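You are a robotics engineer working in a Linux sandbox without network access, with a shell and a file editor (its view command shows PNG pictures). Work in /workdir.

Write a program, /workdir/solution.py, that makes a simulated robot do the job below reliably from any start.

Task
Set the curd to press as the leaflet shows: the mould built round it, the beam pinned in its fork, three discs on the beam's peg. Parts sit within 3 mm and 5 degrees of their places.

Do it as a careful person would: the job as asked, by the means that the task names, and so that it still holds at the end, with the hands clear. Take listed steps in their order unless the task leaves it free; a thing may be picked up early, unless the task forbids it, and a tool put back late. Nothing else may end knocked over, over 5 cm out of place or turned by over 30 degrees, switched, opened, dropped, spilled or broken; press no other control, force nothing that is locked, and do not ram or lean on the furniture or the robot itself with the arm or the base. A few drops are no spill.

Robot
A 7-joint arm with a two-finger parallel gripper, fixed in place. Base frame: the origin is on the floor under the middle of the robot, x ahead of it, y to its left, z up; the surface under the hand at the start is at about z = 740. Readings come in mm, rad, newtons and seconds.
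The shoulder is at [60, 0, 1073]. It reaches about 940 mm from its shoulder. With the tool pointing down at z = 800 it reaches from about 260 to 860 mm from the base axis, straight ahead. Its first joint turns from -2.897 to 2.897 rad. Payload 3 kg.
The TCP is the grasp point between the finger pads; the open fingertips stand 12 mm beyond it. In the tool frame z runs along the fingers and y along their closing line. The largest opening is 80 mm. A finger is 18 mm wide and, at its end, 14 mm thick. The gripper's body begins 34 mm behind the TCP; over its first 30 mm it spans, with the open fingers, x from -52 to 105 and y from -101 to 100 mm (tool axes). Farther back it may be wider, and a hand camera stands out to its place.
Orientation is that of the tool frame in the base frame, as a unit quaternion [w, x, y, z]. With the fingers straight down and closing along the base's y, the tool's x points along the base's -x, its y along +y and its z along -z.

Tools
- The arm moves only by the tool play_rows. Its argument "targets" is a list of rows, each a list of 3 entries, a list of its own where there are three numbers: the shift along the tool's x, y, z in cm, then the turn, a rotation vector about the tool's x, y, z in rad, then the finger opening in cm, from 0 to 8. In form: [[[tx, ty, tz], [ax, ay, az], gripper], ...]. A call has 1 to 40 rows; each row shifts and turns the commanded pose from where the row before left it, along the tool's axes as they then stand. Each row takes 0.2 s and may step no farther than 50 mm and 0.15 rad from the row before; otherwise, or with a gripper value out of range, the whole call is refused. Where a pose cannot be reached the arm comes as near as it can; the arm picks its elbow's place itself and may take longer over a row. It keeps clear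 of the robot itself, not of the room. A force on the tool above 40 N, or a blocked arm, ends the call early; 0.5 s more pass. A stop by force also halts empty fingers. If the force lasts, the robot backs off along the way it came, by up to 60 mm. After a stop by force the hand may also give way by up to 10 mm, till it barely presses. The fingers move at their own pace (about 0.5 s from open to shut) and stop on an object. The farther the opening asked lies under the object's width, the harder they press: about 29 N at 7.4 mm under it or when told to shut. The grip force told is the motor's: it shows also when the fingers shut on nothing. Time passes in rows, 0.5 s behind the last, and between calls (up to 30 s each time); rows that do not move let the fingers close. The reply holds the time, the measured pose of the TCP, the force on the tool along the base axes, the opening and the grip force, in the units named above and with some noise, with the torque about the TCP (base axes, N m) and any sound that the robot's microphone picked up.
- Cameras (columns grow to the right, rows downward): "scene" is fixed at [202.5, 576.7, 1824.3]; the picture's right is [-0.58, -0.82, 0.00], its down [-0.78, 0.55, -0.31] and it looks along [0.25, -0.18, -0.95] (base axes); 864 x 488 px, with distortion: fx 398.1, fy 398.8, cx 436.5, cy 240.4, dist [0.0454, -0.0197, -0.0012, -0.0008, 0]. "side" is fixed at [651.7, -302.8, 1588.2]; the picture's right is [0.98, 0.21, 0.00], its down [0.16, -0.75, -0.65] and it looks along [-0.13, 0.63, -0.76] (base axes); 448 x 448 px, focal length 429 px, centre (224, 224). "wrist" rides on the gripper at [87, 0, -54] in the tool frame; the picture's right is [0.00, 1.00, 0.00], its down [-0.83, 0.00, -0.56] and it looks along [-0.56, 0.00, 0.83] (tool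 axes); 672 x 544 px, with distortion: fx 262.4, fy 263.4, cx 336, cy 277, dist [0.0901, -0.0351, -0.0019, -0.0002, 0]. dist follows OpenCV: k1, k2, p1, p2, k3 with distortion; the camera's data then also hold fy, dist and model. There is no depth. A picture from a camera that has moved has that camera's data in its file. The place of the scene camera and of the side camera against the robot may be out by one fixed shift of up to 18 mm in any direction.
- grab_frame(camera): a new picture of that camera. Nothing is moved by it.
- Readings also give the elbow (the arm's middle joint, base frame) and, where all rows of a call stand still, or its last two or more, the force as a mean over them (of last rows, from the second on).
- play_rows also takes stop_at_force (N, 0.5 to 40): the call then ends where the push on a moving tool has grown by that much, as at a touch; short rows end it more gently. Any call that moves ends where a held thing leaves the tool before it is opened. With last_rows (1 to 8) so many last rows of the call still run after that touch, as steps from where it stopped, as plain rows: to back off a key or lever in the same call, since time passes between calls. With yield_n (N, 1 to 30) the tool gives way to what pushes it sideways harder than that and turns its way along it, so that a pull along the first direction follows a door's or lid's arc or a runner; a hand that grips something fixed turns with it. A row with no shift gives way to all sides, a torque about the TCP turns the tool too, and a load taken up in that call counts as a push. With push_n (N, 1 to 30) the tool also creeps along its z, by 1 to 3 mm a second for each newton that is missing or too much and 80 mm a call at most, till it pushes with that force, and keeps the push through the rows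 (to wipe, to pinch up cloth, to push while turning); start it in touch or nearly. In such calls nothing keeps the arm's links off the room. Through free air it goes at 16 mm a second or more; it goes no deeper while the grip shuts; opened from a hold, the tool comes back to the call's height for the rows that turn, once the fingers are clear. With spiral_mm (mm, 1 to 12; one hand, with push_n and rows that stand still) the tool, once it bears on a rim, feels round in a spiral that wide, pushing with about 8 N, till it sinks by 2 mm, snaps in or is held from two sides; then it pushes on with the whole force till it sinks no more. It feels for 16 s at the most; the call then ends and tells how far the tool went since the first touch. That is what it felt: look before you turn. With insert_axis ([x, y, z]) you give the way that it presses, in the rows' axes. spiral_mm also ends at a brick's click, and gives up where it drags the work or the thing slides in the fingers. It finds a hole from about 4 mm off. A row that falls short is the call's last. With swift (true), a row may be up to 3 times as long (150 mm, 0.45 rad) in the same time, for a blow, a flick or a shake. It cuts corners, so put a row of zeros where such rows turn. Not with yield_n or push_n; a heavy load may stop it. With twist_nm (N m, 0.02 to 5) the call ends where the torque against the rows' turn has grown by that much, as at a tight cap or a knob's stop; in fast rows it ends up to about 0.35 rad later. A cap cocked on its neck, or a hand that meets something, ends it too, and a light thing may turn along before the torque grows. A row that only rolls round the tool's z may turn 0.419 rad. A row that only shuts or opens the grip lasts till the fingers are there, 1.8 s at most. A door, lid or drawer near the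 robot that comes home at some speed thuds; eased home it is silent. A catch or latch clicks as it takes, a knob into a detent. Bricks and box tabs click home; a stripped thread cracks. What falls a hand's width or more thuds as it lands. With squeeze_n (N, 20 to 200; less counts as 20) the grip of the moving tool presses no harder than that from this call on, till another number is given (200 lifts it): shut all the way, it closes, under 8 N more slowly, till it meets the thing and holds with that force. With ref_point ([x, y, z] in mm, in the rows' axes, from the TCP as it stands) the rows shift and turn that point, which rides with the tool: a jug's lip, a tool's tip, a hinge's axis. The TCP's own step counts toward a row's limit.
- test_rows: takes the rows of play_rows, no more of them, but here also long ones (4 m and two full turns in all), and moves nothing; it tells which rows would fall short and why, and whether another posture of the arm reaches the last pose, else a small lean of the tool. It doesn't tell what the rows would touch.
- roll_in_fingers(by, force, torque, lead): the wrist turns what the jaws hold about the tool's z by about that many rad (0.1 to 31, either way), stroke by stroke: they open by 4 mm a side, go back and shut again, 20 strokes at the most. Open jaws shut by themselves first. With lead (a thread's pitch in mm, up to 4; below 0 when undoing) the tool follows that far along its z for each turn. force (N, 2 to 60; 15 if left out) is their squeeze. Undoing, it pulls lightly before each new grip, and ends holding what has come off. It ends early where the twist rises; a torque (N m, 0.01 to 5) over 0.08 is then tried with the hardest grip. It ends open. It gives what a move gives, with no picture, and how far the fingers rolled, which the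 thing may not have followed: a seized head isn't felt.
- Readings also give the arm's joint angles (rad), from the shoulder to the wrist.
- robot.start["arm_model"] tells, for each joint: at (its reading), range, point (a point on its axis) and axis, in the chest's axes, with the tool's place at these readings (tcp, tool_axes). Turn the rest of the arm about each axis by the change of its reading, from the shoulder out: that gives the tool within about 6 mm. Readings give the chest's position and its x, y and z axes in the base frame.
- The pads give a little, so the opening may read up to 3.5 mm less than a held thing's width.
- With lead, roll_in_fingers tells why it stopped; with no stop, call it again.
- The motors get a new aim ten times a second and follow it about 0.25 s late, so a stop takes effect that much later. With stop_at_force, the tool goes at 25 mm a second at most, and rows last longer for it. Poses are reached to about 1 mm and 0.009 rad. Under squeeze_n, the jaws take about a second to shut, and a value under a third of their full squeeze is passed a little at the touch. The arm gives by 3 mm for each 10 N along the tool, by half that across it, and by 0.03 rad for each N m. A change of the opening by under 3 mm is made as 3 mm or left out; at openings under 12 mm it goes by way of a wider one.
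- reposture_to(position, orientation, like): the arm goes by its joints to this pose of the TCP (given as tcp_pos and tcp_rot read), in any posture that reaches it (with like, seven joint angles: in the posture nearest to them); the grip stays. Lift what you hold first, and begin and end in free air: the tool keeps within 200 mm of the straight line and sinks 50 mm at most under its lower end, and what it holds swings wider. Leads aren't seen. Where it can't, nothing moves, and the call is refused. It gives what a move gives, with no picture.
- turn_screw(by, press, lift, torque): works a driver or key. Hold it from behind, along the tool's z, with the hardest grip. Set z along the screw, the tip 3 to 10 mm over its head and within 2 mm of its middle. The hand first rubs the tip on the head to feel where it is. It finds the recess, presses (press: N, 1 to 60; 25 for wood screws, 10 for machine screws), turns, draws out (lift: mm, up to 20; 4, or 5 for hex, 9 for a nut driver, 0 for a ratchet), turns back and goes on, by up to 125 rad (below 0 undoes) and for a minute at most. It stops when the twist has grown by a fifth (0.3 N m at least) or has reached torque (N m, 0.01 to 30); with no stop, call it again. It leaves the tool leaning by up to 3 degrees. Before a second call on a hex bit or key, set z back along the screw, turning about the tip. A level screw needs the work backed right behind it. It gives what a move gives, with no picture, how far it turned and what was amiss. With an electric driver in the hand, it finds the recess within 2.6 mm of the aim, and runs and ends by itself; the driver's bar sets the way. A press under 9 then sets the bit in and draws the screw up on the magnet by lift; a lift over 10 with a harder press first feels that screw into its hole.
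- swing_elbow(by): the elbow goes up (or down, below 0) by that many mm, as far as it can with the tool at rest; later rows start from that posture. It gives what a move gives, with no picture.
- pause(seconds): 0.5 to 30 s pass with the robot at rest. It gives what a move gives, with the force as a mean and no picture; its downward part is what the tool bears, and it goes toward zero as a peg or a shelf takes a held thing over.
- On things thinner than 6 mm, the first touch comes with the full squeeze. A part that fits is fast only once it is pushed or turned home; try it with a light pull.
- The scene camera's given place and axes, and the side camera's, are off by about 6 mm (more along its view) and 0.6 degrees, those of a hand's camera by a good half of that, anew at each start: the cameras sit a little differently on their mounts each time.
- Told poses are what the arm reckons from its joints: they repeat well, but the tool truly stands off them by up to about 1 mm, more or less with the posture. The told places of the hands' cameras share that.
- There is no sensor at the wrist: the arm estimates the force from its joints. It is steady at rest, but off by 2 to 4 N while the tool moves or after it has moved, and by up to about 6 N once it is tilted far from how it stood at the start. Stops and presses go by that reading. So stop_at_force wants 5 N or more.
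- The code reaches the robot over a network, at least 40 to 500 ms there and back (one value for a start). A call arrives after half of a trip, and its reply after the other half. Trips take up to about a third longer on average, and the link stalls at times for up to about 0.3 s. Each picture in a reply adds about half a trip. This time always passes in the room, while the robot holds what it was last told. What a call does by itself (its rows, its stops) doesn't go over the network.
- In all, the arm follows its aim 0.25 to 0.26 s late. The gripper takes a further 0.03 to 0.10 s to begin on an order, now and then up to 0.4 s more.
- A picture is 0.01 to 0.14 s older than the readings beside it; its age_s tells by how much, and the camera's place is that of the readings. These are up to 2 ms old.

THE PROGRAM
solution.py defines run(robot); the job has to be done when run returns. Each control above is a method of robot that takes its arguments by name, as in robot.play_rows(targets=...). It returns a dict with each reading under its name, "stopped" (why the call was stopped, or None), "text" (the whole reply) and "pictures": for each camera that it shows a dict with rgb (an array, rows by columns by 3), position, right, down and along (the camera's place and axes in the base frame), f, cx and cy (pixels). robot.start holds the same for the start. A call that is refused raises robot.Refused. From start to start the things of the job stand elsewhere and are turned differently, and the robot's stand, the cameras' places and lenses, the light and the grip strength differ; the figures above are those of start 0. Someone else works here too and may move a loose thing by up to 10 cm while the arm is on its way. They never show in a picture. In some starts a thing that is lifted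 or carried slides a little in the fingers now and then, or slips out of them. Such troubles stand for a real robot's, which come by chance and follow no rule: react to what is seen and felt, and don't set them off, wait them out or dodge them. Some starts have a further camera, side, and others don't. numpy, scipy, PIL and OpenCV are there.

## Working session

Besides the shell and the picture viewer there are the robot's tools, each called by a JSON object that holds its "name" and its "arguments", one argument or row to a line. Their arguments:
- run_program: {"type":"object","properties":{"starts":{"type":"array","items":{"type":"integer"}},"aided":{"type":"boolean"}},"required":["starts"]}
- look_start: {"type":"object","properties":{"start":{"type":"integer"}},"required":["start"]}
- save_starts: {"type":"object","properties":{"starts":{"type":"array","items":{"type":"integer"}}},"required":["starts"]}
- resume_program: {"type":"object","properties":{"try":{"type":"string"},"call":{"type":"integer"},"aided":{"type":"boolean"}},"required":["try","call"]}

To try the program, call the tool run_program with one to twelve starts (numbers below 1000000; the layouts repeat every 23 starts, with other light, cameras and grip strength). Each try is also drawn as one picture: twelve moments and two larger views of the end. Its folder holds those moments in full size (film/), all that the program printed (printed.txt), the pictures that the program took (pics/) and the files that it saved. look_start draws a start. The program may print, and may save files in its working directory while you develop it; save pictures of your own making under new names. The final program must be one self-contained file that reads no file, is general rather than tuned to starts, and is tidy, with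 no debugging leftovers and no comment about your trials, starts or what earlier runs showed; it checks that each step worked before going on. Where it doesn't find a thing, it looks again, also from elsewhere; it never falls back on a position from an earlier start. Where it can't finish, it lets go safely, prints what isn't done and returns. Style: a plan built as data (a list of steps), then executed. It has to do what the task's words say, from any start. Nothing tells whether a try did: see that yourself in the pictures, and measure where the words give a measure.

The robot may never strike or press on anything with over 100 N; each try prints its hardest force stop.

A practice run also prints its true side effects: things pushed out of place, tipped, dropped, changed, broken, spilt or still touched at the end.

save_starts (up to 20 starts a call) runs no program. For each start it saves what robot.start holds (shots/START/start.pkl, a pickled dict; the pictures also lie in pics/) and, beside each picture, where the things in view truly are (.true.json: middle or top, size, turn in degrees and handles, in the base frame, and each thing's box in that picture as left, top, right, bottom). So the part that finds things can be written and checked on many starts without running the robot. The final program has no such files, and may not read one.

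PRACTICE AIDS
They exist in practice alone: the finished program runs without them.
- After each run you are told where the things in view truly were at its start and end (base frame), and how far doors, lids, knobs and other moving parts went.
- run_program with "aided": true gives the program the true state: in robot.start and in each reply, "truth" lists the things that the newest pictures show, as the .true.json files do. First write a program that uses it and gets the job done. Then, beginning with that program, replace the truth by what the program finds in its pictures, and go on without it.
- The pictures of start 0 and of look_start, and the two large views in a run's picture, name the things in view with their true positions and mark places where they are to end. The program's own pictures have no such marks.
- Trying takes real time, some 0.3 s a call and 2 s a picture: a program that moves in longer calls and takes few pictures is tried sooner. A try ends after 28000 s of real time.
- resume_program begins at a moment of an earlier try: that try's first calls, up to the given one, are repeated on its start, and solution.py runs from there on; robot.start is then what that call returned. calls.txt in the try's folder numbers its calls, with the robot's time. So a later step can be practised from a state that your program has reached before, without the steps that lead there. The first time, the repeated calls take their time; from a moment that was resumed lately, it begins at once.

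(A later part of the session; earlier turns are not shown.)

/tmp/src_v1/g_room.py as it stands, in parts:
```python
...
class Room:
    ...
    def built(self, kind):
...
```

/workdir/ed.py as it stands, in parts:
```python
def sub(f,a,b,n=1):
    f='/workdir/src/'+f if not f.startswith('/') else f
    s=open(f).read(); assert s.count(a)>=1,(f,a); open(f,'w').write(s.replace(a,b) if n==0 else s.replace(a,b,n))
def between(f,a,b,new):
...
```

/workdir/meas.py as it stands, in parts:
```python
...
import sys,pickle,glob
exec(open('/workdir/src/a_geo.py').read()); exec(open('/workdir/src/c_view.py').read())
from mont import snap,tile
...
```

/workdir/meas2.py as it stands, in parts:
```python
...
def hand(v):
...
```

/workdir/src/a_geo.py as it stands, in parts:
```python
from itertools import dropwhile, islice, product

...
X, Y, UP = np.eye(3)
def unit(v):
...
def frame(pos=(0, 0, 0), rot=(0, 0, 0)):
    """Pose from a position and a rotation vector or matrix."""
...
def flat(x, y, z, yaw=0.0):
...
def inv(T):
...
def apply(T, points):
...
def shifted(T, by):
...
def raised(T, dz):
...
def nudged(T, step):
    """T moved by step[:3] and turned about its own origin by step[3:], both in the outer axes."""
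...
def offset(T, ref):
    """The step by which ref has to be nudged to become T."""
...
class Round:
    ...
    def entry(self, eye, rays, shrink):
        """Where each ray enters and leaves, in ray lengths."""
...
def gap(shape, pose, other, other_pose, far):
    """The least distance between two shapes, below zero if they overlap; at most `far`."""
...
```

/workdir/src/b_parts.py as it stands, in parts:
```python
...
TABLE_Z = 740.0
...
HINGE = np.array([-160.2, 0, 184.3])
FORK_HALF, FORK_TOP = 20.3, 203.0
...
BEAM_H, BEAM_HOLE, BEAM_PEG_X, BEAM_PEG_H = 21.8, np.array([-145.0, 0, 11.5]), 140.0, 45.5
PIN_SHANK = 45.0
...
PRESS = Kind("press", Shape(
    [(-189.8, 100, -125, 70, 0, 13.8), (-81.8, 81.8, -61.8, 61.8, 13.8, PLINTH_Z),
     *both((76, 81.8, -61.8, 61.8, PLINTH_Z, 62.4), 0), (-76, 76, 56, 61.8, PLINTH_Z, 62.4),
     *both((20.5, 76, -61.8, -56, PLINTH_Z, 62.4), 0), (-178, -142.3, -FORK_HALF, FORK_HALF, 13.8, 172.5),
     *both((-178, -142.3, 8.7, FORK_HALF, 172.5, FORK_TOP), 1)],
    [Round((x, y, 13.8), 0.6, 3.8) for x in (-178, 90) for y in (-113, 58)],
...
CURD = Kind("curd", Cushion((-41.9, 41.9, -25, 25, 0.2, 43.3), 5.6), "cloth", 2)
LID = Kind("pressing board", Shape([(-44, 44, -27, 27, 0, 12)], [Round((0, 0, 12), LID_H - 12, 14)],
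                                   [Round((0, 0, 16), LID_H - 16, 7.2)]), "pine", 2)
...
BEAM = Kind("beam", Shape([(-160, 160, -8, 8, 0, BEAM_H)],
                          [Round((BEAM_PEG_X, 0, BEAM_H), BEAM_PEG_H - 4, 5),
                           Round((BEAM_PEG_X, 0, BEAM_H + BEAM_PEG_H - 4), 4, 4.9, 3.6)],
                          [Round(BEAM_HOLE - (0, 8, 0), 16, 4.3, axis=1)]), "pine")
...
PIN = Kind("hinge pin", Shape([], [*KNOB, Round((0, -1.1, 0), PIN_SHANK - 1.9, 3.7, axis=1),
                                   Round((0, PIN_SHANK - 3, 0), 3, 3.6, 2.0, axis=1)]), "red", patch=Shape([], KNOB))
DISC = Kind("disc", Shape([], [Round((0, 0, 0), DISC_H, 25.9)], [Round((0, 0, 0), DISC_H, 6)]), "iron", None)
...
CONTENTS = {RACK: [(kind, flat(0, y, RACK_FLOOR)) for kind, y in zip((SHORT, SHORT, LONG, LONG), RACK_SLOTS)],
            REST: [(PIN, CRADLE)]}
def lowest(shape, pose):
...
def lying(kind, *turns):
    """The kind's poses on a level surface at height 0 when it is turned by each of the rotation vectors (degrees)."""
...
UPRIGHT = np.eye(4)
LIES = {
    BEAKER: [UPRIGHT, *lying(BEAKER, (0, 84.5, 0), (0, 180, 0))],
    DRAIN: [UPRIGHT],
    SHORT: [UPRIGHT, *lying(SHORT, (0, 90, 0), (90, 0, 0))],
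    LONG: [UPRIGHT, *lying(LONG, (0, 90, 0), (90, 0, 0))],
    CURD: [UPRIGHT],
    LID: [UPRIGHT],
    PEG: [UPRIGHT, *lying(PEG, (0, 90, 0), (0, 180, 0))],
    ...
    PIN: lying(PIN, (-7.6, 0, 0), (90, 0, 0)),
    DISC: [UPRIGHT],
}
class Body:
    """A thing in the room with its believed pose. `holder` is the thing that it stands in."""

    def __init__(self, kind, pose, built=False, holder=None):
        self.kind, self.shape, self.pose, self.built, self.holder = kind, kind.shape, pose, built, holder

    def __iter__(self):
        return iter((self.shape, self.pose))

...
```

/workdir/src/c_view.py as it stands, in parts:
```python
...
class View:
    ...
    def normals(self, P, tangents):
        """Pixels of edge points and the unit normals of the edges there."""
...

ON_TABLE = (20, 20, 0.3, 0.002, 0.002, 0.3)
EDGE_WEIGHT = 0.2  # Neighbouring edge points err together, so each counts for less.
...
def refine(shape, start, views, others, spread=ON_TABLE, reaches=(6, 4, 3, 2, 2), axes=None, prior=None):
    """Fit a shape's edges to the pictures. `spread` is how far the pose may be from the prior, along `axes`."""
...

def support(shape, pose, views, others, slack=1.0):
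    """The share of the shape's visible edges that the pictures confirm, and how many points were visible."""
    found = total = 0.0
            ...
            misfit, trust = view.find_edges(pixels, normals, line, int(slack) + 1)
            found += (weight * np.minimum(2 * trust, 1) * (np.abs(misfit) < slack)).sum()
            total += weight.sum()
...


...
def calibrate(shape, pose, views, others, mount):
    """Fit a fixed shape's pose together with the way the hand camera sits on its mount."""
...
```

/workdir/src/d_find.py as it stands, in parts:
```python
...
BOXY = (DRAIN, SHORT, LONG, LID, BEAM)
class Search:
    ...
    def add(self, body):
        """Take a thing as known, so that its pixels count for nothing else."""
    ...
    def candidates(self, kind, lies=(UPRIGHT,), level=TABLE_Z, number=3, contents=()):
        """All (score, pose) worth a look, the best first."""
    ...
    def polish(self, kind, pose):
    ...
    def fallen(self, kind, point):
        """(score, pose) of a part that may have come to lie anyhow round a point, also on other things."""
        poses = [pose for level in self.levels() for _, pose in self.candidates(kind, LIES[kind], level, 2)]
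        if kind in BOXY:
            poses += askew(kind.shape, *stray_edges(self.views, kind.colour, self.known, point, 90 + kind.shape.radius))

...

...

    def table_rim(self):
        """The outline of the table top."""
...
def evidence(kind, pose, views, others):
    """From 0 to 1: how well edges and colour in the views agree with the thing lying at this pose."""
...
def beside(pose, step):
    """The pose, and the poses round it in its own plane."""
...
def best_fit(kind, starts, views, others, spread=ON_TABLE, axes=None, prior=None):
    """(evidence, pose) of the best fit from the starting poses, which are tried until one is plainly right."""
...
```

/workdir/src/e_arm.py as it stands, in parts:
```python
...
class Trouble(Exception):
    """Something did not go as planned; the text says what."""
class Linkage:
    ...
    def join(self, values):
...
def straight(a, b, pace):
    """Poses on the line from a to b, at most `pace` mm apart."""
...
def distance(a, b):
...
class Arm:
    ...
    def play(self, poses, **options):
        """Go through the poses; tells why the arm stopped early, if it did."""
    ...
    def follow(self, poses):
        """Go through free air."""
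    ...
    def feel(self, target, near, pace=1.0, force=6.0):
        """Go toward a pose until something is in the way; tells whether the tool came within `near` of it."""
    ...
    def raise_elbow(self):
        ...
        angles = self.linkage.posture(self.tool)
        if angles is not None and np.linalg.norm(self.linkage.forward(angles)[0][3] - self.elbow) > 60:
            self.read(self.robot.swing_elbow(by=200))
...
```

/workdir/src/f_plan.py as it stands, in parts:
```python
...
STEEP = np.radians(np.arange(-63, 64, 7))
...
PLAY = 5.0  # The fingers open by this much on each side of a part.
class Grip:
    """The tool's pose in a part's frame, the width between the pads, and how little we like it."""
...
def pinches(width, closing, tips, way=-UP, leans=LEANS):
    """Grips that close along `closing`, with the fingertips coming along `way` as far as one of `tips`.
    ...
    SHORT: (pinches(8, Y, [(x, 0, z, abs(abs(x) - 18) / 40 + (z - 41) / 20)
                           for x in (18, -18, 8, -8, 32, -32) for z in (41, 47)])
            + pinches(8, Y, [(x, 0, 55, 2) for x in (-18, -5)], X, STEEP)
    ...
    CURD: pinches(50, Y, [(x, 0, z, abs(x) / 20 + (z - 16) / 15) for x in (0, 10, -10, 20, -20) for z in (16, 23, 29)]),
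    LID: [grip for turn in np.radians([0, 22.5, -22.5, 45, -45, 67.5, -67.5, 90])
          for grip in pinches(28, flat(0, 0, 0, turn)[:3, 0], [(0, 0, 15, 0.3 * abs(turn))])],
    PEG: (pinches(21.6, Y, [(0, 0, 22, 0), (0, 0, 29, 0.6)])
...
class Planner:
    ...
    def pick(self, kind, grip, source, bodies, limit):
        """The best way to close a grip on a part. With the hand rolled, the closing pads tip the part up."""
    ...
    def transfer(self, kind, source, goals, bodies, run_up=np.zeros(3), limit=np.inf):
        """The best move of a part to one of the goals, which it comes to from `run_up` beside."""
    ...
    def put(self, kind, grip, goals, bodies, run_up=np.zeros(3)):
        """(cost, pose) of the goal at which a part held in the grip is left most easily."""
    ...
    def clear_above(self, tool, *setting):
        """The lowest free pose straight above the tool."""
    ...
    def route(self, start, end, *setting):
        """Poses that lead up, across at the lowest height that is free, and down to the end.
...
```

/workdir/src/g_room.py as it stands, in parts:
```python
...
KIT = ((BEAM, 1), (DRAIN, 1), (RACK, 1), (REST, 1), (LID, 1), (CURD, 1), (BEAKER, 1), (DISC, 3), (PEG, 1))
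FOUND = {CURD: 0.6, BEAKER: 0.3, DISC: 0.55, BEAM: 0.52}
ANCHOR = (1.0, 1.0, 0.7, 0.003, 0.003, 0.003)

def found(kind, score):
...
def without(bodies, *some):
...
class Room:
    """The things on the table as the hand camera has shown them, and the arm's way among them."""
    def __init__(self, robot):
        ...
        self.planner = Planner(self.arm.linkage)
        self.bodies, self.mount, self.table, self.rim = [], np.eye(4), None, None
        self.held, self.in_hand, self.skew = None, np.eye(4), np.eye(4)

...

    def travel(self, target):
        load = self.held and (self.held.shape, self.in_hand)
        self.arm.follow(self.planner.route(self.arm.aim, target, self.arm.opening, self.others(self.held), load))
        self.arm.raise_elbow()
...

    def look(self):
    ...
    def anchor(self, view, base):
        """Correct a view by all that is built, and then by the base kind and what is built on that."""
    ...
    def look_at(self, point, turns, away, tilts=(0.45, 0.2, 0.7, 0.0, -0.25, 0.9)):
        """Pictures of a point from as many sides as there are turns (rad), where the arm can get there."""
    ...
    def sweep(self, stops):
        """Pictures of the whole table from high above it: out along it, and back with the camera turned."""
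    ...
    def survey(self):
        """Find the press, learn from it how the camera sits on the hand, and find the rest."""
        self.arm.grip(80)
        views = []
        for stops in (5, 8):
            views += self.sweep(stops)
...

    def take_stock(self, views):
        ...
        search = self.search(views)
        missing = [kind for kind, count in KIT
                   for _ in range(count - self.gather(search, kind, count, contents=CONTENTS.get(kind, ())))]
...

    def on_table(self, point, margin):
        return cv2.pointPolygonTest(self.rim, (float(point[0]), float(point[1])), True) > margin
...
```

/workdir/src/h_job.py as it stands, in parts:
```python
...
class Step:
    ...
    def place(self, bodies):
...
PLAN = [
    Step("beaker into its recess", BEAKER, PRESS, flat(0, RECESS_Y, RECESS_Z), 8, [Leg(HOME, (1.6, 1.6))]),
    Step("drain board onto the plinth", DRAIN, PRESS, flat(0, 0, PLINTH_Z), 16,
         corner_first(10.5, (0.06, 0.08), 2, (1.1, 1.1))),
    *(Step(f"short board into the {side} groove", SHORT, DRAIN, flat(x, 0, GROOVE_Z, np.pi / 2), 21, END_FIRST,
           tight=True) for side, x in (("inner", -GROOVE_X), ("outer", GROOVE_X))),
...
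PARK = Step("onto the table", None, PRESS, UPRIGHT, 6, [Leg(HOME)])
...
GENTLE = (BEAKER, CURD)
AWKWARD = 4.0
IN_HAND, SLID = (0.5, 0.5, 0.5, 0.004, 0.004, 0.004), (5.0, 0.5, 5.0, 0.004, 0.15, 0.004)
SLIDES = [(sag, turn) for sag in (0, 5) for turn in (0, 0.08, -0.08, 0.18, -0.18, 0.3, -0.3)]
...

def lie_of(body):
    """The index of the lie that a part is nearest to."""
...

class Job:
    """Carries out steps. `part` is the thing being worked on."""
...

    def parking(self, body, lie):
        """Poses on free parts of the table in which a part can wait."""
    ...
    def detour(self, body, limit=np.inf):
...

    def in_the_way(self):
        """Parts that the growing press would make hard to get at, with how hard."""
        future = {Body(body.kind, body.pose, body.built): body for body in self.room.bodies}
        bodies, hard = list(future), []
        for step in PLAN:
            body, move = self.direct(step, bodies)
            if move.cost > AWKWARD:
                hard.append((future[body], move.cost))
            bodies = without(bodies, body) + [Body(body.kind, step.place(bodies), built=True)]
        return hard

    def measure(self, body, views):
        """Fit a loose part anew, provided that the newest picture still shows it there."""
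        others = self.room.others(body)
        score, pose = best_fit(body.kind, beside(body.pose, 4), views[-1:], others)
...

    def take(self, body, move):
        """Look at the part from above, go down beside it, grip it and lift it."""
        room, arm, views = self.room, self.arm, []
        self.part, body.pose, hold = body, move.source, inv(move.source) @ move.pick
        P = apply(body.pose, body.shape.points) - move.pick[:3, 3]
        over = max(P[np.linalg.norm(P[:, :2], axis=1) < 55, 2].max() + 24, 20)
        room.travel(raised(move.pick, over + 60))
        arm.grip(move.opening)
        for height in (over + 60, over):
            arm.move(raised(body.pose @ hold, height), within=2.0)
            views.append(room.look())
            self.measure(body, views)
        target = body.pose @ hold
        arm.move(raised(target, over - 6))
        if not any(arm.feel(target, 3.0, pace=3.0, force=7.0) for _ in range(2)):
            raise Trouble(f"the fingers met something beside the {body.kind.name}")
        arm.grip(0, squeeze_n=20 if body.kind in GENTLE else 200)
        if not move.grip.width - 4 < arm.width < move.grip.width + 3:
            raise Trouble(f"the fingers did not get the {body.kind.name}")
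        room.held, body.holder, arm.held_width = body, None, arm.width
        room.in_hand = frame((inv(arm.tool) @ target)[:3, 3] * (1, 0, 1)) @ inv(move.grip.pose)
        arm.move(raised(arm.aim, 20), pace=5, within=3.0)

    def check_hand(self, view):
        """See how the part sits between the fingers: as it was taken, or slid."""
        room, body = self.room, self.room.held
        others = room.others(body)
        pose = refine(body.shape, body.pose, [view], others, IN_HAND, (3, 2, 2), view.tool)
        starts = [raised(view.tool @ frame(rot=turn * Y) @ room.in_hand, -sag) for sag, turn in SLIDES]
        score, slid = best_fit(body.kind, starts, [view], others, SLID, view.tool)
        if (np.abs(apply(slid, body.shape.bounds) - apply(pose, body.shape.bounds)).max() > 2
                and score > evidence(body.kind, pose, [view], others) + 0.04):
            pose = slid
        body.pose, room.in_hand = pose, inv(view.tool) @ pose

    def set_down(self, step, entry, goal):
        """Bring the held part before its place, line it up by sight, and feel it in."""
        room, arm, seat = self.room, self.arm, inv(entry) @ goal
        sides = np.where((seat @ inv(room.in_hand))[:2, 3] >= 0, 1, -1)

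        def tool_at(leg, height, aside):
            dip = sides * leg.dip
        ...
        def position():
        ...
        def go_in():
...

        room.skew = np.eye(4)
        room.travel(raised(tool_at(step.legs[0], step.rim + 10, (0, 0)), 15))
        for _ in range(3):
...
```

```bash
cd /workdir && cat > /tmp/e1.py <<'EOF'
import sys; sys.path.insert(0,'/workdir')
from ed import *
# ---- views
sub('c_view.py','''ON_TABLE = (20''','''class Still(View):
    """The newest of some views with only the edges that stand still in all: those of the hand and of what it holds."""

    def __init__(self, views):
        vars(self).update(vars(views[-1]), views=views)

    def contrast(self, *where):
        steps, strengths = zip(*(view.contrast(*where) for view in self.views))
        return steps[0], np.min(strengths, 0)


ON_TABLE = (20''')
sub('c_view.py','''def support(shape, pose, views, others, slack=1.0):
    """The share of the shape's visible edges that the pictures confirm, and how many points were visible."""''','''def support(shape, pose, views, others, slack=1.0, upright=1.0):
    """The share of the shape's visible edges that the pictures confirm, and how many points were visible.
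    Edges that run up the picture count `upright` times as much as those across it."""''')
sub('c_view.py','''            found += (weight *''','''            weight = weight * (upright + (1 - upright) * np.abs(normals[:, 1]))
            found += (weight *''')
# ---- bodies
sub('b_parts.py','''    """A thing in the room with its believed pose. `holder` is the thing that it stands in."""

    def __init__(self, kind, pose, built=False, holder=None):
        self.kind, self.shape, self.pose, self.built, self.holder = kind, kind.shape, pose, built, holder
''','''    """A thing in the room with its believed pose. `built` is the step that has brought it to its `goal`,
    and `holder` the thing that it stands in."""

    def __init__(self, kind, pose, built=None, holder=None):
        self.kind, self.shape, self.pose, self.goal = kind, kind.shape, pose, pose
        self.built, self.holder = built, holder
''')
sub('b_parts.py','    LID: [UPRIGHT],','    LID: [UPRIGHT, *lying(LID, (0, 90, 0), (0, 180, 0))],')
sub('b_parts.py','    DISC: [UPRIGHT],','    DISC: [UPRIGHT, *lying(DISC, (0, 90, 0))],')
sub('f_plan.py','''    LID: [grip for turn in np.radians([0, 22.5, -22.5, 45, -45, 67.5, -67.5, 90])
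          for grip in pinches(28, flat(0, 0, 0, turn)[:3, 0], [(0, 0, 15, 0.3 * abs(turn))])],''','''    LID: ([grip for turn in np.radians([0, 22.5, -22.5, 45, -45, 67.5, -67.5, 90])
           for grip in pinches(28, flat(0, 0, 0, turn)[:3, 0], [(0, 0, 15, 0.3 * abs(turn))])]
          + pinches(54, Y, [(x, 0, 6, 3) for x in (-15, 0)], X, STEEP)
          + pinches(54, Y, [(x, 0, 14, 3) for x in (-10, 10)], UP, STEEP)),''')
sub('f_plan.py','''          + pinches(54, Y, [(x, 0, 14, 3) for x in (-10, 10)], UP, STEEP)),''','''          + pinches(54, Y, [(x, 0, 14, 3) for x in (-10, 10)], UP, STEEP)),''')
sub('f_plan.py','for z in (41, 47)])','for z in (41, 47, 54)])')
sub('e_arm.py','self.elbow) > 60','self.elbow) > 35')
# ---- room
sub('g_room.py','''        self.bodies, self.mount, self.table, self.rim = [], np.eye(4), None, None''','''        self.bodies, self.lost, self.mount, self.table, self.rim = [], [], np.eye(4), None, None''')
sub('g_room.py','''    def travel(self, target):
        load = self.held and (self.held.shape, self.in_hand)
        self.arm.follow(self.planner.route(self.arm.aim, target, self.arm.opening, self.others(self.held), load))''','''    def setting(self):
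        """What the planner has to mind on a way: the opening, the things around and the load."""
        return self.arm.opening, self.others(self.held), self.held and (self.held.shape, self.in_hand)

    def travel(self, target):
        self.arm.follow(self.planner.route(self.arm.aim, target, *self.setting()))''')
between('g_room.py','        missing = [kind for kind','    def on_table','''        for kind, count in KIT:
            missing = count - self.gather(search, kind, count, CONTENTS.get(kind, ()))
            self.lost += [(kind, None, CONTENTS.get(kind, ()))] * missing
        self.rim = search.table_rim()
        press.pose, self.mount = calibrate(PRESS.shape, press.pose, views, self.others(press), self.mount)
        self.find_lost()
        return True

    def gather(self, search, kind, count, contents):
        """Add up to `count` upright things of a kind, with what they hold, to the known ones; tells how many."""
        fits, taken = search.candidates(kind, (UPRIGHT,), TABLE_Z, count + 2, contents), 0
        if not contents:
            fits = sorted((search.polish(kind, pose) for score, pose in fits if score > 0.25), key=lambda fit: -fit[0])
        for score, pose in fits:
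            apart = all(distance(pose, body.pose) > 15 for body in self.bodies if body.kind is kind)
            if taken < count and apart and found(kind, score):
                taken += 1
                holder = Body(kind, pose)
                for body in [holder] + [Body(member, pose @ T, holder=holder) for member, T in contents]:
                    self.bodies.append(body)
                    search.add(body)
        return taken

    def lose(self, body):
        """Note that a thing, with what it holds, is no longer where it was."""
        inside = [other for other in self.bodies if other.holder is body]
        self.bodies = self.others(body, *inside)
        self.lost.append((body.kind, body.middle, [(other.kind, inv(body.pose) @ other.pose) for other in inside]))

    def find_lost(self):
        self.lost = [entry for entry in self.lost if not self.find(*entry)]

    def find(self, kind, near, contents):
        """Look for a thing round the place where it was, and then all over the table; tells whether it is found."""
        best = (0.0, None)
        for close in (False,) if near is None else (True, False):
            if close:
                views = self.look_at(np.r_[near[:2], TABLE_Z + 20], ROUND_ABOUT, 300, (0.5, 0.3, 0.7, 0.1, -0.25))
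                search = self.search(views, near, 150 + kind.shape.radius)
            else:
                search = self.search(self.sweep(7))
            if kind in CONTENTS:
                if self.gather(search, kind, 1, contents):
                    return True
                continue
            best = max(best, search.fallen(kind, near if close else None), key=lambda fit: fit[0])
            if best[0] > 0.68:
                break
        if found(kind, best[0]):
            self.bodies.append(Body(kind, best[1]))
        return found(kind, best[0])

''')
sub('g_room.py','ANCHOR = (','ROUND_ABOUT = (2.9, 2.0, 1.0, 0, -0.7, -1.4)\nANCHOR = (')
sub('g_room.py','''        self.arm.grip(80)
        views = []
        for stops in (5, 8):''','''        self.arm.grip(80)
        self.bodies, self.lost, views = [], [], []
        for stops in (5, 8):''')
sub('d_find.py','        if kind in BOXY:\n','        if kind in BOXY and point is not None:\n')
# ---- job
between('h_job.py','IN_HAND, SLID','def lie_of','''TRIES = 10
IN_HAND, SLID = (0.5, 0.5, 0.5, 0.004, 0.004, 0.004), (4.0, 0.5, 4.0, 0.004, 0.08, 0.004)
IN_PLACE = (3.0, 3.0, 2.0, 0.03, 0.03, 0.04)
TIPS = [frame(3 * UP, 0.05 * axis) for axis in (X, -X, Y, -Y)] + [frame(7 * UP)]


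''')
between('h_job.py','class Job:','    def parking','''def hold_score(kind, pose, view, slack=1.5):
    """How well a view confirms a held part's pose, by the edges that a slide between the pads would shift."""
    share, count = support(kind.shape, pose, [view], [], slack + 1.5 * (kind is CURD), upright=0.08)
    return share * min(count / 6, 1)


def slides(body, tool):
    """The poses to which a held part may have sagged and swung between the pads."""
    across = unit(np.cross(tool[:3, 1], UP))
    for sag, aside, turn in product(range(-3, 28, 3), (0, -4, 4), np.arange(-0.72, 0.73, 0.06)):
        yield shifted(tool @ frame(rot=turn * Y) @ inv(tool) @ body.pose, aside * across - sag * UP)


def misfit(body, pose):
    """How far (mm) and by what angle a pose is off a part's goal."""
    spot = BEAM_HOLE if body.kind is BEAM else body.shape.centre
    return np.linalg.norm(apply(pose, spot) - apply(body.goal, spot)), np.linalg.norm(offset(pose, body.goal)[3:])


class Job:
    """Carries out steps. `part` is the thing being reached for, `glance` the last view of it in the hand."""

    def __init__(self, robot):
        self.room, self.part, self.glance = Room(robot), None, None
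        self.arm, self.planner = self.room.arm, self.room.planner

    # ---- choosing what to do

    def undone(self, steps):
        return [step for step in steps if all(body.built is not step for body in self.room.bodies)]

    def direct(self, step, bodies):
        """The part and the move that take a step most easily; the move has no grip if none does."""
        goal, options = step.place(bodies), []
        run_up = (goal @ step.axes)[:3, 2] * step.rim * (step.axes is not UPRIGHT)
        for body in bodies:
            if body.kind is step.kind and not body.built:
                limit = min((move.cost for _, move in options), default=np.inf)
                move = self.planner.transfer(body.kind, body.pose, [goal], without(bodies, body), run_up, limit)
                options.append((body, move))
        if not options:
            raise Trouble(f"the {step.kind.name} is not to be seen")
        return min(options, key=lambda option: (option[1].grip is None, option[1].cost))

''')
between('h_job.py','    def in_the_way','    def measure','''    def in_the_way(self):
        """Parts that the growing press would make hard to get at, with how hard."""
        future = {Body(body.kind, body.pose, body.built): body for body in self.room.bodies}
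        bodies, hard = list(future), []
        for step in PLAN:
            body, move = self.direct(step, bodies)
            if move.cost > AWKWARD:
                hard.append((future[body], move.cost))
            bodies = without(bodies, body) + [Body(body.kind, step.place(bodies), step)]
        return hard

    # ---- handling

''')
between('h_job.py','    def take(','        def tool_at','''    def take(self, body, move):
        """Look at the part from above, go down beside it, grip it and draw it out."""
        room, arm, views = self.room, self.arm, []
        self.part, body.pose, hold = body, move.source, inv(move.source) @ move.pick
        P = apply(body.pose, body.shape.points) - move.pick[:3, 3]
        over = max(P[np.linalg.norm(P[:, :2], axis=1) < 55, 2].max() + 24, 20)
        room.travel(raised(move.pick, over + 60))
        arm.grip(move.opening)
        for height in (over + 60, over):
            arm.move(raised(body.pose @ hold, height), within=2.0)
            views.append(room.look())
            self.measure(body, views)
        target = body.pose @ hold
        arm.move(raised(target, over - 6))
        if not any(arm.feel(target, 3.0, pace=3.0, force=7.0) for _ in range(2)):
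            raise Trouble(f"the fingers met something beside the {body.kind.name}")
        arm.grip(0, squeeze_n=20 if body.kind in GENTLE else 200)
        if not move.grip.width - 4 < arm.width < move.grip.width + 3:
            raise Trouble(f"the fingers did not get the {body.kind.name}")
        room.held, body.holder, body.built, arm.held_width = body, None, None, arm.width
        room.in_hand = frame((inv(arm.tool) @ target)[:3, 3] * (1, 0, 1)) @ inv(move.grip.pose)
        self.part = self.glance = None
        self.draw_out()

    def draw_out(self):
        """Free the held part: the pin comes out of the fork along its axis, all else upward."""
        room, arm = self.room, self.arm
        pose, hinge = arm.tool @ room.in_hand, room.bodies[0].pose @ frame(HINGE)
        if room.held.kind is PIN and distance(pose, hinge) < FORK_HALF + PIN_SHANK + 3:
            arm.move(shifted(arm.aim, -(PIN_SHANK + 8) * hinge[:3, 1]), pace=3, within=3.0)
        arm.move(raised(arm.aim, 20), pace=5, within=3.0)

    def drag(self, body):
        """Slide a part that cannot be gripped to where it can, with the shut fingertips on top of it."""
        room, arm = self.room, self.arm
        tool, shift = self.planner.drag(body, room.others(body), lambda pose: room.on_table(pose[:3, 3], 40))
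        if tool is None:
            raise Trouble(f"there is no way to grip the {body.kind.name}")
        self.part, hold = body, inv(body.pose) @ tool
        room.travel(raised(tool, 70))
        self.measure(body, [room.look()])
        arm.grip(0)
        arm.move(raised(body.pose @ hold, 6))
        arm.feel(raised(body.pose @ hold, -6), 0, force=5.0)
        pressed = raised(arm.tool, -3.5)
        arm.play([pressed] * 2)
        arm.play(straight(pressed, shifted(pressed, shift), 4), stop_at_force=14)
        body.pose = shifted(body.pose, (arm.tool - pressed)[:3, 3] * (1, 1, 0))
        self.recover()

    def check_hand(self, view):
        """See how the part sits between the fingers, as it was or slid; tells whether that is plain to see."""
        room, body = self.room, self.room.held
        pose = refine(body.shape, body.pose, [view], [], IN_HAND, (3, 2, 2), view.tool)
        score, before, self.glance = hold_score(body.kind, pose, view), self.glance, view
        if score < 0.7 and before:
            still = Still([before, view])
            score = hold_score(body.kind, pose, still)
            starts = sorted(slides(body, view.tool), key=lambda T: -hold_score(body.kind, T, still, 4))[:8]
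            fits = [refine(body.shape, T, [still], [], SLID, axes=view.tool) for T in starts]
            slid = max(fits, key=lambda T: hold_score(body.kind, T, still))
            if hold_score(body.kind, slid, still) > max(score + 0.15, 0.5):
                score, pose = hold_score(body.kind, slid, still), slid
        body.pose, room.in_hand = pose, inv(view.tool) @ pose
        return score > (0.45 if before else 0.7)

    def carry(self, target):
        """Take the held part to above a tool pose, with a look at it before and after the way across."""
        room, arm = self.room, self.arm
        for end in (lambda: arm.aim, target):
            room.travel(self.planner.clear_above(end(), *room.setting()))
            for _ in range(3):
                if self.check_hand(room.look()):
                    break
                arm.move(raised(arm.aim, 20), within=3.0)

    def set_down(self, step, entry, goal):
        """Bring the held part before its place, line it up by sight, and feel it in."""
        room, arm, seat, taken = self.room, self.arm, inv(entry) @ goal, self.room.in_hand
        sides = np.where((seat @ inv(room.in_hand))[:2, 3] >= 0, 1, -1)

''')
between('h_job.py','        room.skew = np.eye(4)\n        room.travel(raised(tool_at',None,'''        def before_place(height):
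            slid = np.linalg.norm(offset(room.in_hand, taken) * (1, 1, 1, 60, 60, 60)) > 4
            if slid and np.isinf(self.planner.cost(goal @ inv(room.in_hand), arm.width + PLAY, room.others(room.held))):
                raise Trouble(f"the {room.held.kind.name} has slid too far in the fingers")
            return tool_at(step.legs[0], step.rim + height, (0, 0))

        room.skew = np.eye(4)
        self.carry(lambda: raised(before_place(10), 20))
        for _ in range(3):
            for height in (10, 25, 8, 25, 8):
                arm.move(before_place(height))
                view = room.look()
                plain = self.check_hand(view if step is PARK else room.anchor(view, step.base))
                if plain and distance(arm.tool, before_place(height)) < 1.5:
                    break
            arm.move(before_place(4), within=0.6)
            if go_in():
                return
            arm.move(shifted(arm.aim, (step.rim + 25 - position()[2]) * entry[:3, 2]), pace=3, within=3.0)
            self.glance = room.look()
        raise Trouble(f"the {room.held.kind.name} does not go in")

    def let_go(self):
        room, arm, body = self.room, self.arm, self.room.held
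        body.pose, room.held, self.part = room.skew @ arm.tool @ room.in_hand, None, body
        arm.grip(arm.width + 2 * PLAY + 1)
        self.rise()
        self.part = None

    def rise(self):
        """Take the empty hand up until it has room to open, and open it."""
        self.arm.move(self.planner.clear_above(raised(self.arm.aim, 30), 80, self.room.bodies), pace=7, within=3.0)
        self.arm.grip(80)

    def park(self, goal):
        self.set_down(PARK, flat(*goal[:2, 3], TABLE_Z), goal)
        self.let_go()

    def put_aside(self, body, limit=np.inf):
        """Bring a part to where it is easier to take; tells whether there was a way within the limit."""
        move = self.detour(body, limit)
        if move.grip:
            self.take(body, move)
            self.park(move.goal)
        elif np.isinf(limit):
            self.drag(body)
        return bool(move.grip) or np.isinf(limit)

    # ---- checking

    def judge(self, body, views):
        """Fit a part near its goal: whether it is to be seen there at all, and its pose."""
        others = self.room.others(body)
        if body.built:
            share, count = support(body.shape, body.pose, views, others, 2.0)
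            if count < 100 or share > 0.75:
                return True, body.pose
        starts = beside(body.goal, 3)[:5] + [body.pose] + [body.goal @ tip for tip in TIPS]
        score, pose = best_fit(body.kind, starts, views, others, IN_PLACE)
        return score > (0.2 if body.built else 0.5), pose

    def inspect(self, step, body):
        """See that a part has come to sit in its place, and that what was built before still does."""
        room, middle = self.room, apply(body.goal, BEAM_HOLE if body.kind is BEAM else body.shape.centre)
        doubtful = dict.fromkeys([part for part in room.bodies[1:] if part.built] + [body])
        views = [room.anchor(room.look(), step.base)]
        for turns in ((1.5, 0), (-1.3, 2.9)):
            views += [room.anchor(view, step.base) for view in room.look_at(middle, turns, 190, (0.7, 0.45, 0.9, 0.2))]
            for part in list(doubtful):
                seen, pose = doubtful[part] = self.judge(part, views)
                far, angle = misfit(part, pose)
                if seen and part.built and far < part.built.tolerance + 1 and angle < 0.08:
                    del doubtful[part]
                elif seen and part is body and far < step.tolerance and angle < 0.06:
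                    del doubtful[part]
                    body.pose = nudged(body.goal, offset(pose, body.goal) * (1, 1, 0, 0, 0, 1) * (not step.tight))
                    body.built, room.bodies = step, room.others(body) + [body]
            if not doubtful:
                return
        for part, (seen, pose) in doubtful.items():
            part.built, part.pose = None, pose
            if not seen:
                room.lose(part)
        room.find_lost()

    # ---- going through the plan

    def attempt(self, step):
        """Take a step, or do what has to come before it."""
        room, goal = self.room, step.place(self.room.bodies)
        later = [body for body in room.bodies if body.built in PLAN[PLAN.index(step):]]
        if any(gap(step.kind.shape, raised(goal, height), *body, 0) < -1.5 for body in later for height in range(0, 150, 10)):
            self.put_aside(later[-1])
            return
        body, move = self.direct(step, room.bodies)
        if move.cost > AWKWARD + 2 and self.put_aside(body, move.cost - 2):
            return
        self.take(body, move)
        self.set_down(step, goal @ step.axes, move.goal)
        self.let_go()
        body.goal = move.goal
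        self.inspect(step, body)

    def advance(self, steps):
        """Work on the first of the steps that is not done; tells whether all are."""
        for step in self.undone(steps)[:1]:
            self.attempt(step)
        return not self.undone(steps)

    def make_way(self):
        """Move aside the parts that would be hard to get at later; tells whether none is left to move."""
        moved = [self.put_aside(body, cost - 1.5) and np.isinf(cost)
                 for body, cost in self.in_the_way() if lie_of(body) == 0 and not body.holder]
        return not any(moved)

    def put_down(self):
        """Set the held part on the table: upright if the hand can do that, and else turned as it is."""
        room, body = self.room, self.room.held
        self.draw_out()
        grip, as_it_is = Grip(inv(room.in_hand), self.arm.width, 0), frame(rot=(self.arm.tool @ room.in_hand)[:3, :3])
        for lie in (*LIES[body.kind], raised(as_it_is, -lowest(body.shape, as_it_is))):
            cost, goal = self.planner.put(body.kind, grip, self.parking(body, lie), room.others(body))
            if np.isfinite(cost):
                return self.park(goal)
        raise Trouble(f"there is no place to put the {body.kind.name} down")

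    def free_hand(self):
        """Put down what is still held, and take the hand clear."""
        room, arm = self.room, self.arm
        if room.held and arm.width > arm.held_width - 3.5:
            return self.put_down()
        if room.held:
            self.part, room.held.pose, room.held = room.held, arm.tool @ room.in_hand, None
        arm.grip(arm.opening or (arm.width > 3) * (arm.width + 2 * PLAY))
        self.rise()

    def recover(self):
        """After trouble: free the hand and find again what may have been moved."""
        room = self.room
        self.free_hand()
        part, self.part = self.part, None
        if part:
            holder = part.holder
            moved = holder and evidence(holder.kind, holder.pose, [room.look()], room.others(holder)) < 0.3
            room.lose(holder if moved else part)
        room.find_lost()

    def insist(self, action, *args):
        """Repeat an action until it says that it is done, recovering from troubles; else tells what is wrong."""
        reason, troubled = "it does not come to sit right", False
        for _ in range(TRIES):
            try:
                if troubled:
                    self.recover()
                troubled = False
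                if action(*args):
                    return None
            except (Trouble, self.room.robot.Refused) as trouble:
                reason, troubled = str(trouble), True
        with suppress(Trouble, self.room.robot.Refused):
            self.free_hand()
        return reason


def run(robot):
    job = Job(robot)
    reason = job.insist(job.room.survey)
    if not reason:
        job.insist(job.make_way)
    for count in range(len(PLAN)):
        reason = reason or job.insist(job.advance, PLAN[:count + 1])
    if reason:
        print(f"Stopped: {reason}. Not done: " + "; ".join(step.text for step in job.undone(PLAN)) + ".")
    else:
        print("The curd is set to press.")
''')
sub('a_geo.py','from itertools','from contextlib import suppress\nfrom itertools')
EOF
./py /tmp/e1.py && ./build.sh && grep -n "self.seen\|built=True" src/*.py
```

```text
1946 solution.py
src/g_room.py:124:                    self.bodies.append(Body(PRESS, pose, built=True))
```

```bash
cd /workdir && ls && wc -l src/* && cat build.sh mk.sh && cat dbg.py traces.py
```

```text
base.py
build.sh
cam.py
collect.py
cstat.py
dbg.py
dev.py
ed.py
leaf.py
lg.sh
meas.pkl
meas.py
meas2.pkl
meas2.py
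mk.sh
mont.py
pics
py
runs
shots
solution.py
src
start0
t_find.py
t_map.py
t_plan.py
t_state.py
t_stops.py
tr.py
traces.py
v
   237 src/a_geo.py
   123 src/b_parts.py
   259 src/c_view.py
   269 src/d_find.py
   175 src/e_arm.py
   233 src/f_plan.py
   205 src/g_room.py
   445 src/h_job.py
  1946 total
#!/bin/sh
cd /workdir; cat src/[a-h]_*.py $@ > solution.py; python3 -c "import ast;ast.parse(open('solution.py').read())" && wc -l solution.py
#!/bin/sh
# usage: mk.sh [run step [laststep]]  -> dev build
cd /workdir
if [ -n "$1" ] && [ "$1" != "-" ]; then echo "CFG['resume']=('/workdir/runs/$1/state$2.pkl',$2)" > /tmp/cfg.py; python3 -c "import pickle;print('call',pickle.load(open('/workdir/runs/$1/state$2.pkl','rb'))['n'])"; else : > /tmp/cfg.py; fi
[ -n "$3" ] && echo "CFG['steps']=$3" >> /tmp/cfg.py
./build.sh dbg.py traces.py /tmp/cfg.py


# ======================= dev only
import pickle, os, sys, traceback, time
np.set_printoptions(suppress=True, linewidth=200, precision=2)
CFG = dict(resume=None, steps=None)
KINDS = {k.name: k for k in (PRESS, BEAKER, DRAIN, SHORT, LONG, CURD, LID, PEG, BEAM, PIN, DISC, RACK, REST, LEAFLET)}
LOG = open('log.txt', 'w')
def log(*a): print(*a, file=LOG, flush=True)
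def p6(v): return '(%.1f %.1f %.1f | %.1f %.1f %.1f)' % (*v[:3], *np.degrees(v[3:]))
def pT(T): return '[%.1f %.1f %.1f yaw %.1f tilt %.1f]' % (*T[:3, 3], np.degrees(yaw_of(T)), np.degrees(np.arccos(np.clip(abs(T[2, 2]), 0, 1))))
class Proxy:
    def __init__(s, r, start, n=0): s.r, s.start, s.n, s.Refused, s.last, s.pics = r, start, n, r.Refused, r.start, 0
    seen, truth = [], []
    def watch(s, rep):
        T = s.truth = rep.get('truth') or []
        for t in T['things'] if isinstance(T, dict) else T:
            key = (t['name'], t['centre'], t['yaw'], t['tilt'])
            if not any(k[0] == key[0] and np.abs(np.subtract(k[1], key[1])).max() < 1.5 for k in s.seen):
                s.seen.append(key)
                if s.n > 50: log('    TRUTH', *key)
    def __getattr__(s, name):
        def call(**k):
            try: rep = getattr(s.r, name)(**k)
            except s.r.Refused as e:
                s.n += 1; log('   #%d %s REFUSED %s' % (s.n, name, e)); raise
            s.n += 1
            if 'tcp_pos' in rep: s.last = rep
            o = {a: (np.round(b, 2).tolist() if a == 'insert_axis' else b) for a, b in k.items() if a != 'targets'}
            if name == 'grab_frame': s.pics += 1; log('   #%d picture %d' % (s.n, s.pics)); s.watch(rep)
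            elif 'tcp_pos' in rep:
                extra = {a: b for a, b in rep.items() if a not in ('t', 'tcp_pos', 'tcp_rot', 'force', 'moment', 'grip_width', 'grasp_force', 'joint angles', 'elbow', 'chest position', 'chest axes', 'pictures', 'text', 'truth', 'mean force', "joints allow a turn about the tool's z of") and b}
                log('   #%d t%.0f %s %s %s -> %s F%s w%.1f g%.0f %s' % (s.n, rep.get('t', 0), name[:4], len(k.get('targets', [])), o or '', np.array(rep['tcp_pos']), np.array(rep['force']), rep['grip_width'], rep['grasp_force'], str(extra.get('stopped') or extra).replace('the commanded pose', 'cp').replace('the force on the tool', 'F').replace("changed by as much as was asked; cp now lies on the row's line, as far along as the tool got", '')[:330] if extra else ''))
            return rep
        return call
def trace(cls, name, after=None):
    f = getattr(cls, name)
    def g(self, *a, **k):
        log(' >' + name, *[x.kind.name if isinstance(x, Body) else x.name if isinstance(x, Kind) else '' for x in a])
        r = f(self, *a, **k)
        if after: log(' <' + name, after(self, r, *a))
        return r
    setattr(cls, name, g)
def dump(job, name):
    R = job.room
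    pickle.dump(dict(bodies=[(b.kind.name, {k: (R.bodies.index(v) if k == 'holder' and v in R.bodies else None if k == 'holder' else v) for k, v in vars(b).items() if k not in ('kind', 'shape')}) for b in R.bodies], rim=R.rim, mount=R.mount, table=R.table, n=R.robot.n,
                     start={k: v for k, v in R.robot.start.items() if k != 'truth'}), open(name, 'wb'))
def load(robot, f):
    d = pickle.load(open(f, 'rb'))
    job = Job(Proxy(robot, d['start'], d['n'])); R = job.room
    for n, v in d['bodies']:
        b = Body(KINDS[n], v['pose']); vars(b).update(v); R.bodies.append(b)
    for b in R.bodies: b.holder = None if b.holder is None else R.bodies[b.holder]
    R.mount, R.table, R.rim = d['mount'], d['table'], d['rim']; R.arm.read(robot.start); R.arm.aim = R.arm.tool; R.arm.opening = min(80, R.arm.width)
    return job
def inB(R, T): return inv(R.bodies[0].pose) @ T
def mv(m): return 'none' if not m.grip else 'cost %.1f grip %s lean %.0f open %.1f' % (m.cost, m.grip.pose[:3, 3], np.degrees(np.arcsin(m.pick[2, 0])), m.opening)
_d = Job.direct
def d_(self, step, bodies):
    r = _d(self, step, bodies)
    if bodies is self.room.bodies: log(' direct', mv(r[1]))
    return r
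Job.direct = d_
trace(Job, 'detour', lambda j, r, b, *a: '%s %s %s' % (b.kind.name, mv(r), r.grip and pT(r.goal)))
trace(Job, 'in_the_way', lambda j, r: [(b.kind.name, round(c, 1)) for b, c in r])
trace(Job, 'measure', lambda j, r, b, v: '%s ev %.2f' % (pT(b.pose), evidence(b.kind, b.pose, v[-1:], j.room.others(b))))
trace(Job, 'take'); trace(Job, 'set_down'); trace(Job, 'let_go'); trace(Room, 'find', lambda R, r, *a: pT(R.bodies[-1].pose))
_ch = Job.check_hand
def ch(self, view):
    R = self.room; before = R.in_hand; note('hand', self, R.held, skew=R.skew); _ch(self, view)
    log(' check_hand %.2f change %s skew@tool %s' % (evidence(R.held.kind, R.held.pose, [view], R.others(R.held)), p6(offset(R.in_hand, before)), p6(offset(R.skew @ self.arm.tool, self.arm.tool))))
Job.check_hand = ch
_feel = Arm.feel
def feel(self, target, near, **k):
    r = _feel(self, target, near, **k); R = JOB[0].room
    if R.held: T = inB(R, R.skew @ self.tool @ R.in_hand); log('  feel', r, 'part', pT(T))
    return r
Arm.feel = feel
def t_init(self, text):
    Exception.__init__(self, text); log(' TROUBLE', text); EVENTS.append('%d:%s' % (CUR[0], text[:50]))
Trouble.__init__ = t_init
trace(Job, 'recover')
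CUR, DATA = [-1], []
def note(what, job, body, **more):
    R = job.room; T = R.robot.truth
    DATA.append(dict(what=what, step=CUR[0], pic=R.robot.pics, body=R.bodies.index(body), bodies=[(b.kind.name, b.pose, b.built) for b in R.bodies], mount=R.mount, table=R.table, in_hand=R.in_hand, width=job.arm.width, truth=T, **more))
    pickle.dump(DATA, open('data.pkl', 'wb'))
_in = Job.inspect
def ins(self, step, body, goal):
    note('inspect', self, body, goal=goal); return _in(self, step, body, goal)
Job.inspect = ins
trace(Job, 'inspect', lambda j, r, st, b, t: '%s score %.2f miss %s inB %s' % (r, j.seen[0], p6(j.seen[1]), pT(inB(j.room, b.pose))))
JOB, EVENTS = [], []
def run(robot):
    i = -1
    try:
        if CFG['resume']: job = load(robot, CFG['resume'][0]); first = CFG['resume'][1]; JOB.append(job)
        else:
            job = Job(Proxy(robot, robot.start)); JOB.append(job); job.room.survey(); first = -1
        if first < 0: dump(job, 'state-1.pkl'); job.insist(job.make_way)
        for i, step in enumerate(PLAN):
            if i < first or (CFG['steps'] and i >= CFG['steps']): continue
            CUR[0] = i; dump(job, 'state%d.pkl' % i); log('STEP', i, step.text, 'after call', job.room.robot.n)
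            job.insist(job.attempt, step)
        print('DONE', EVENTS); log('DONE', EVENTS)
    except Exception:
        log(traceback.format_exc()); print('FAILED step', i, EVENTS[:6], traceback.format_exc()[-120:]); log('FAILED', i, EVENTS)
```

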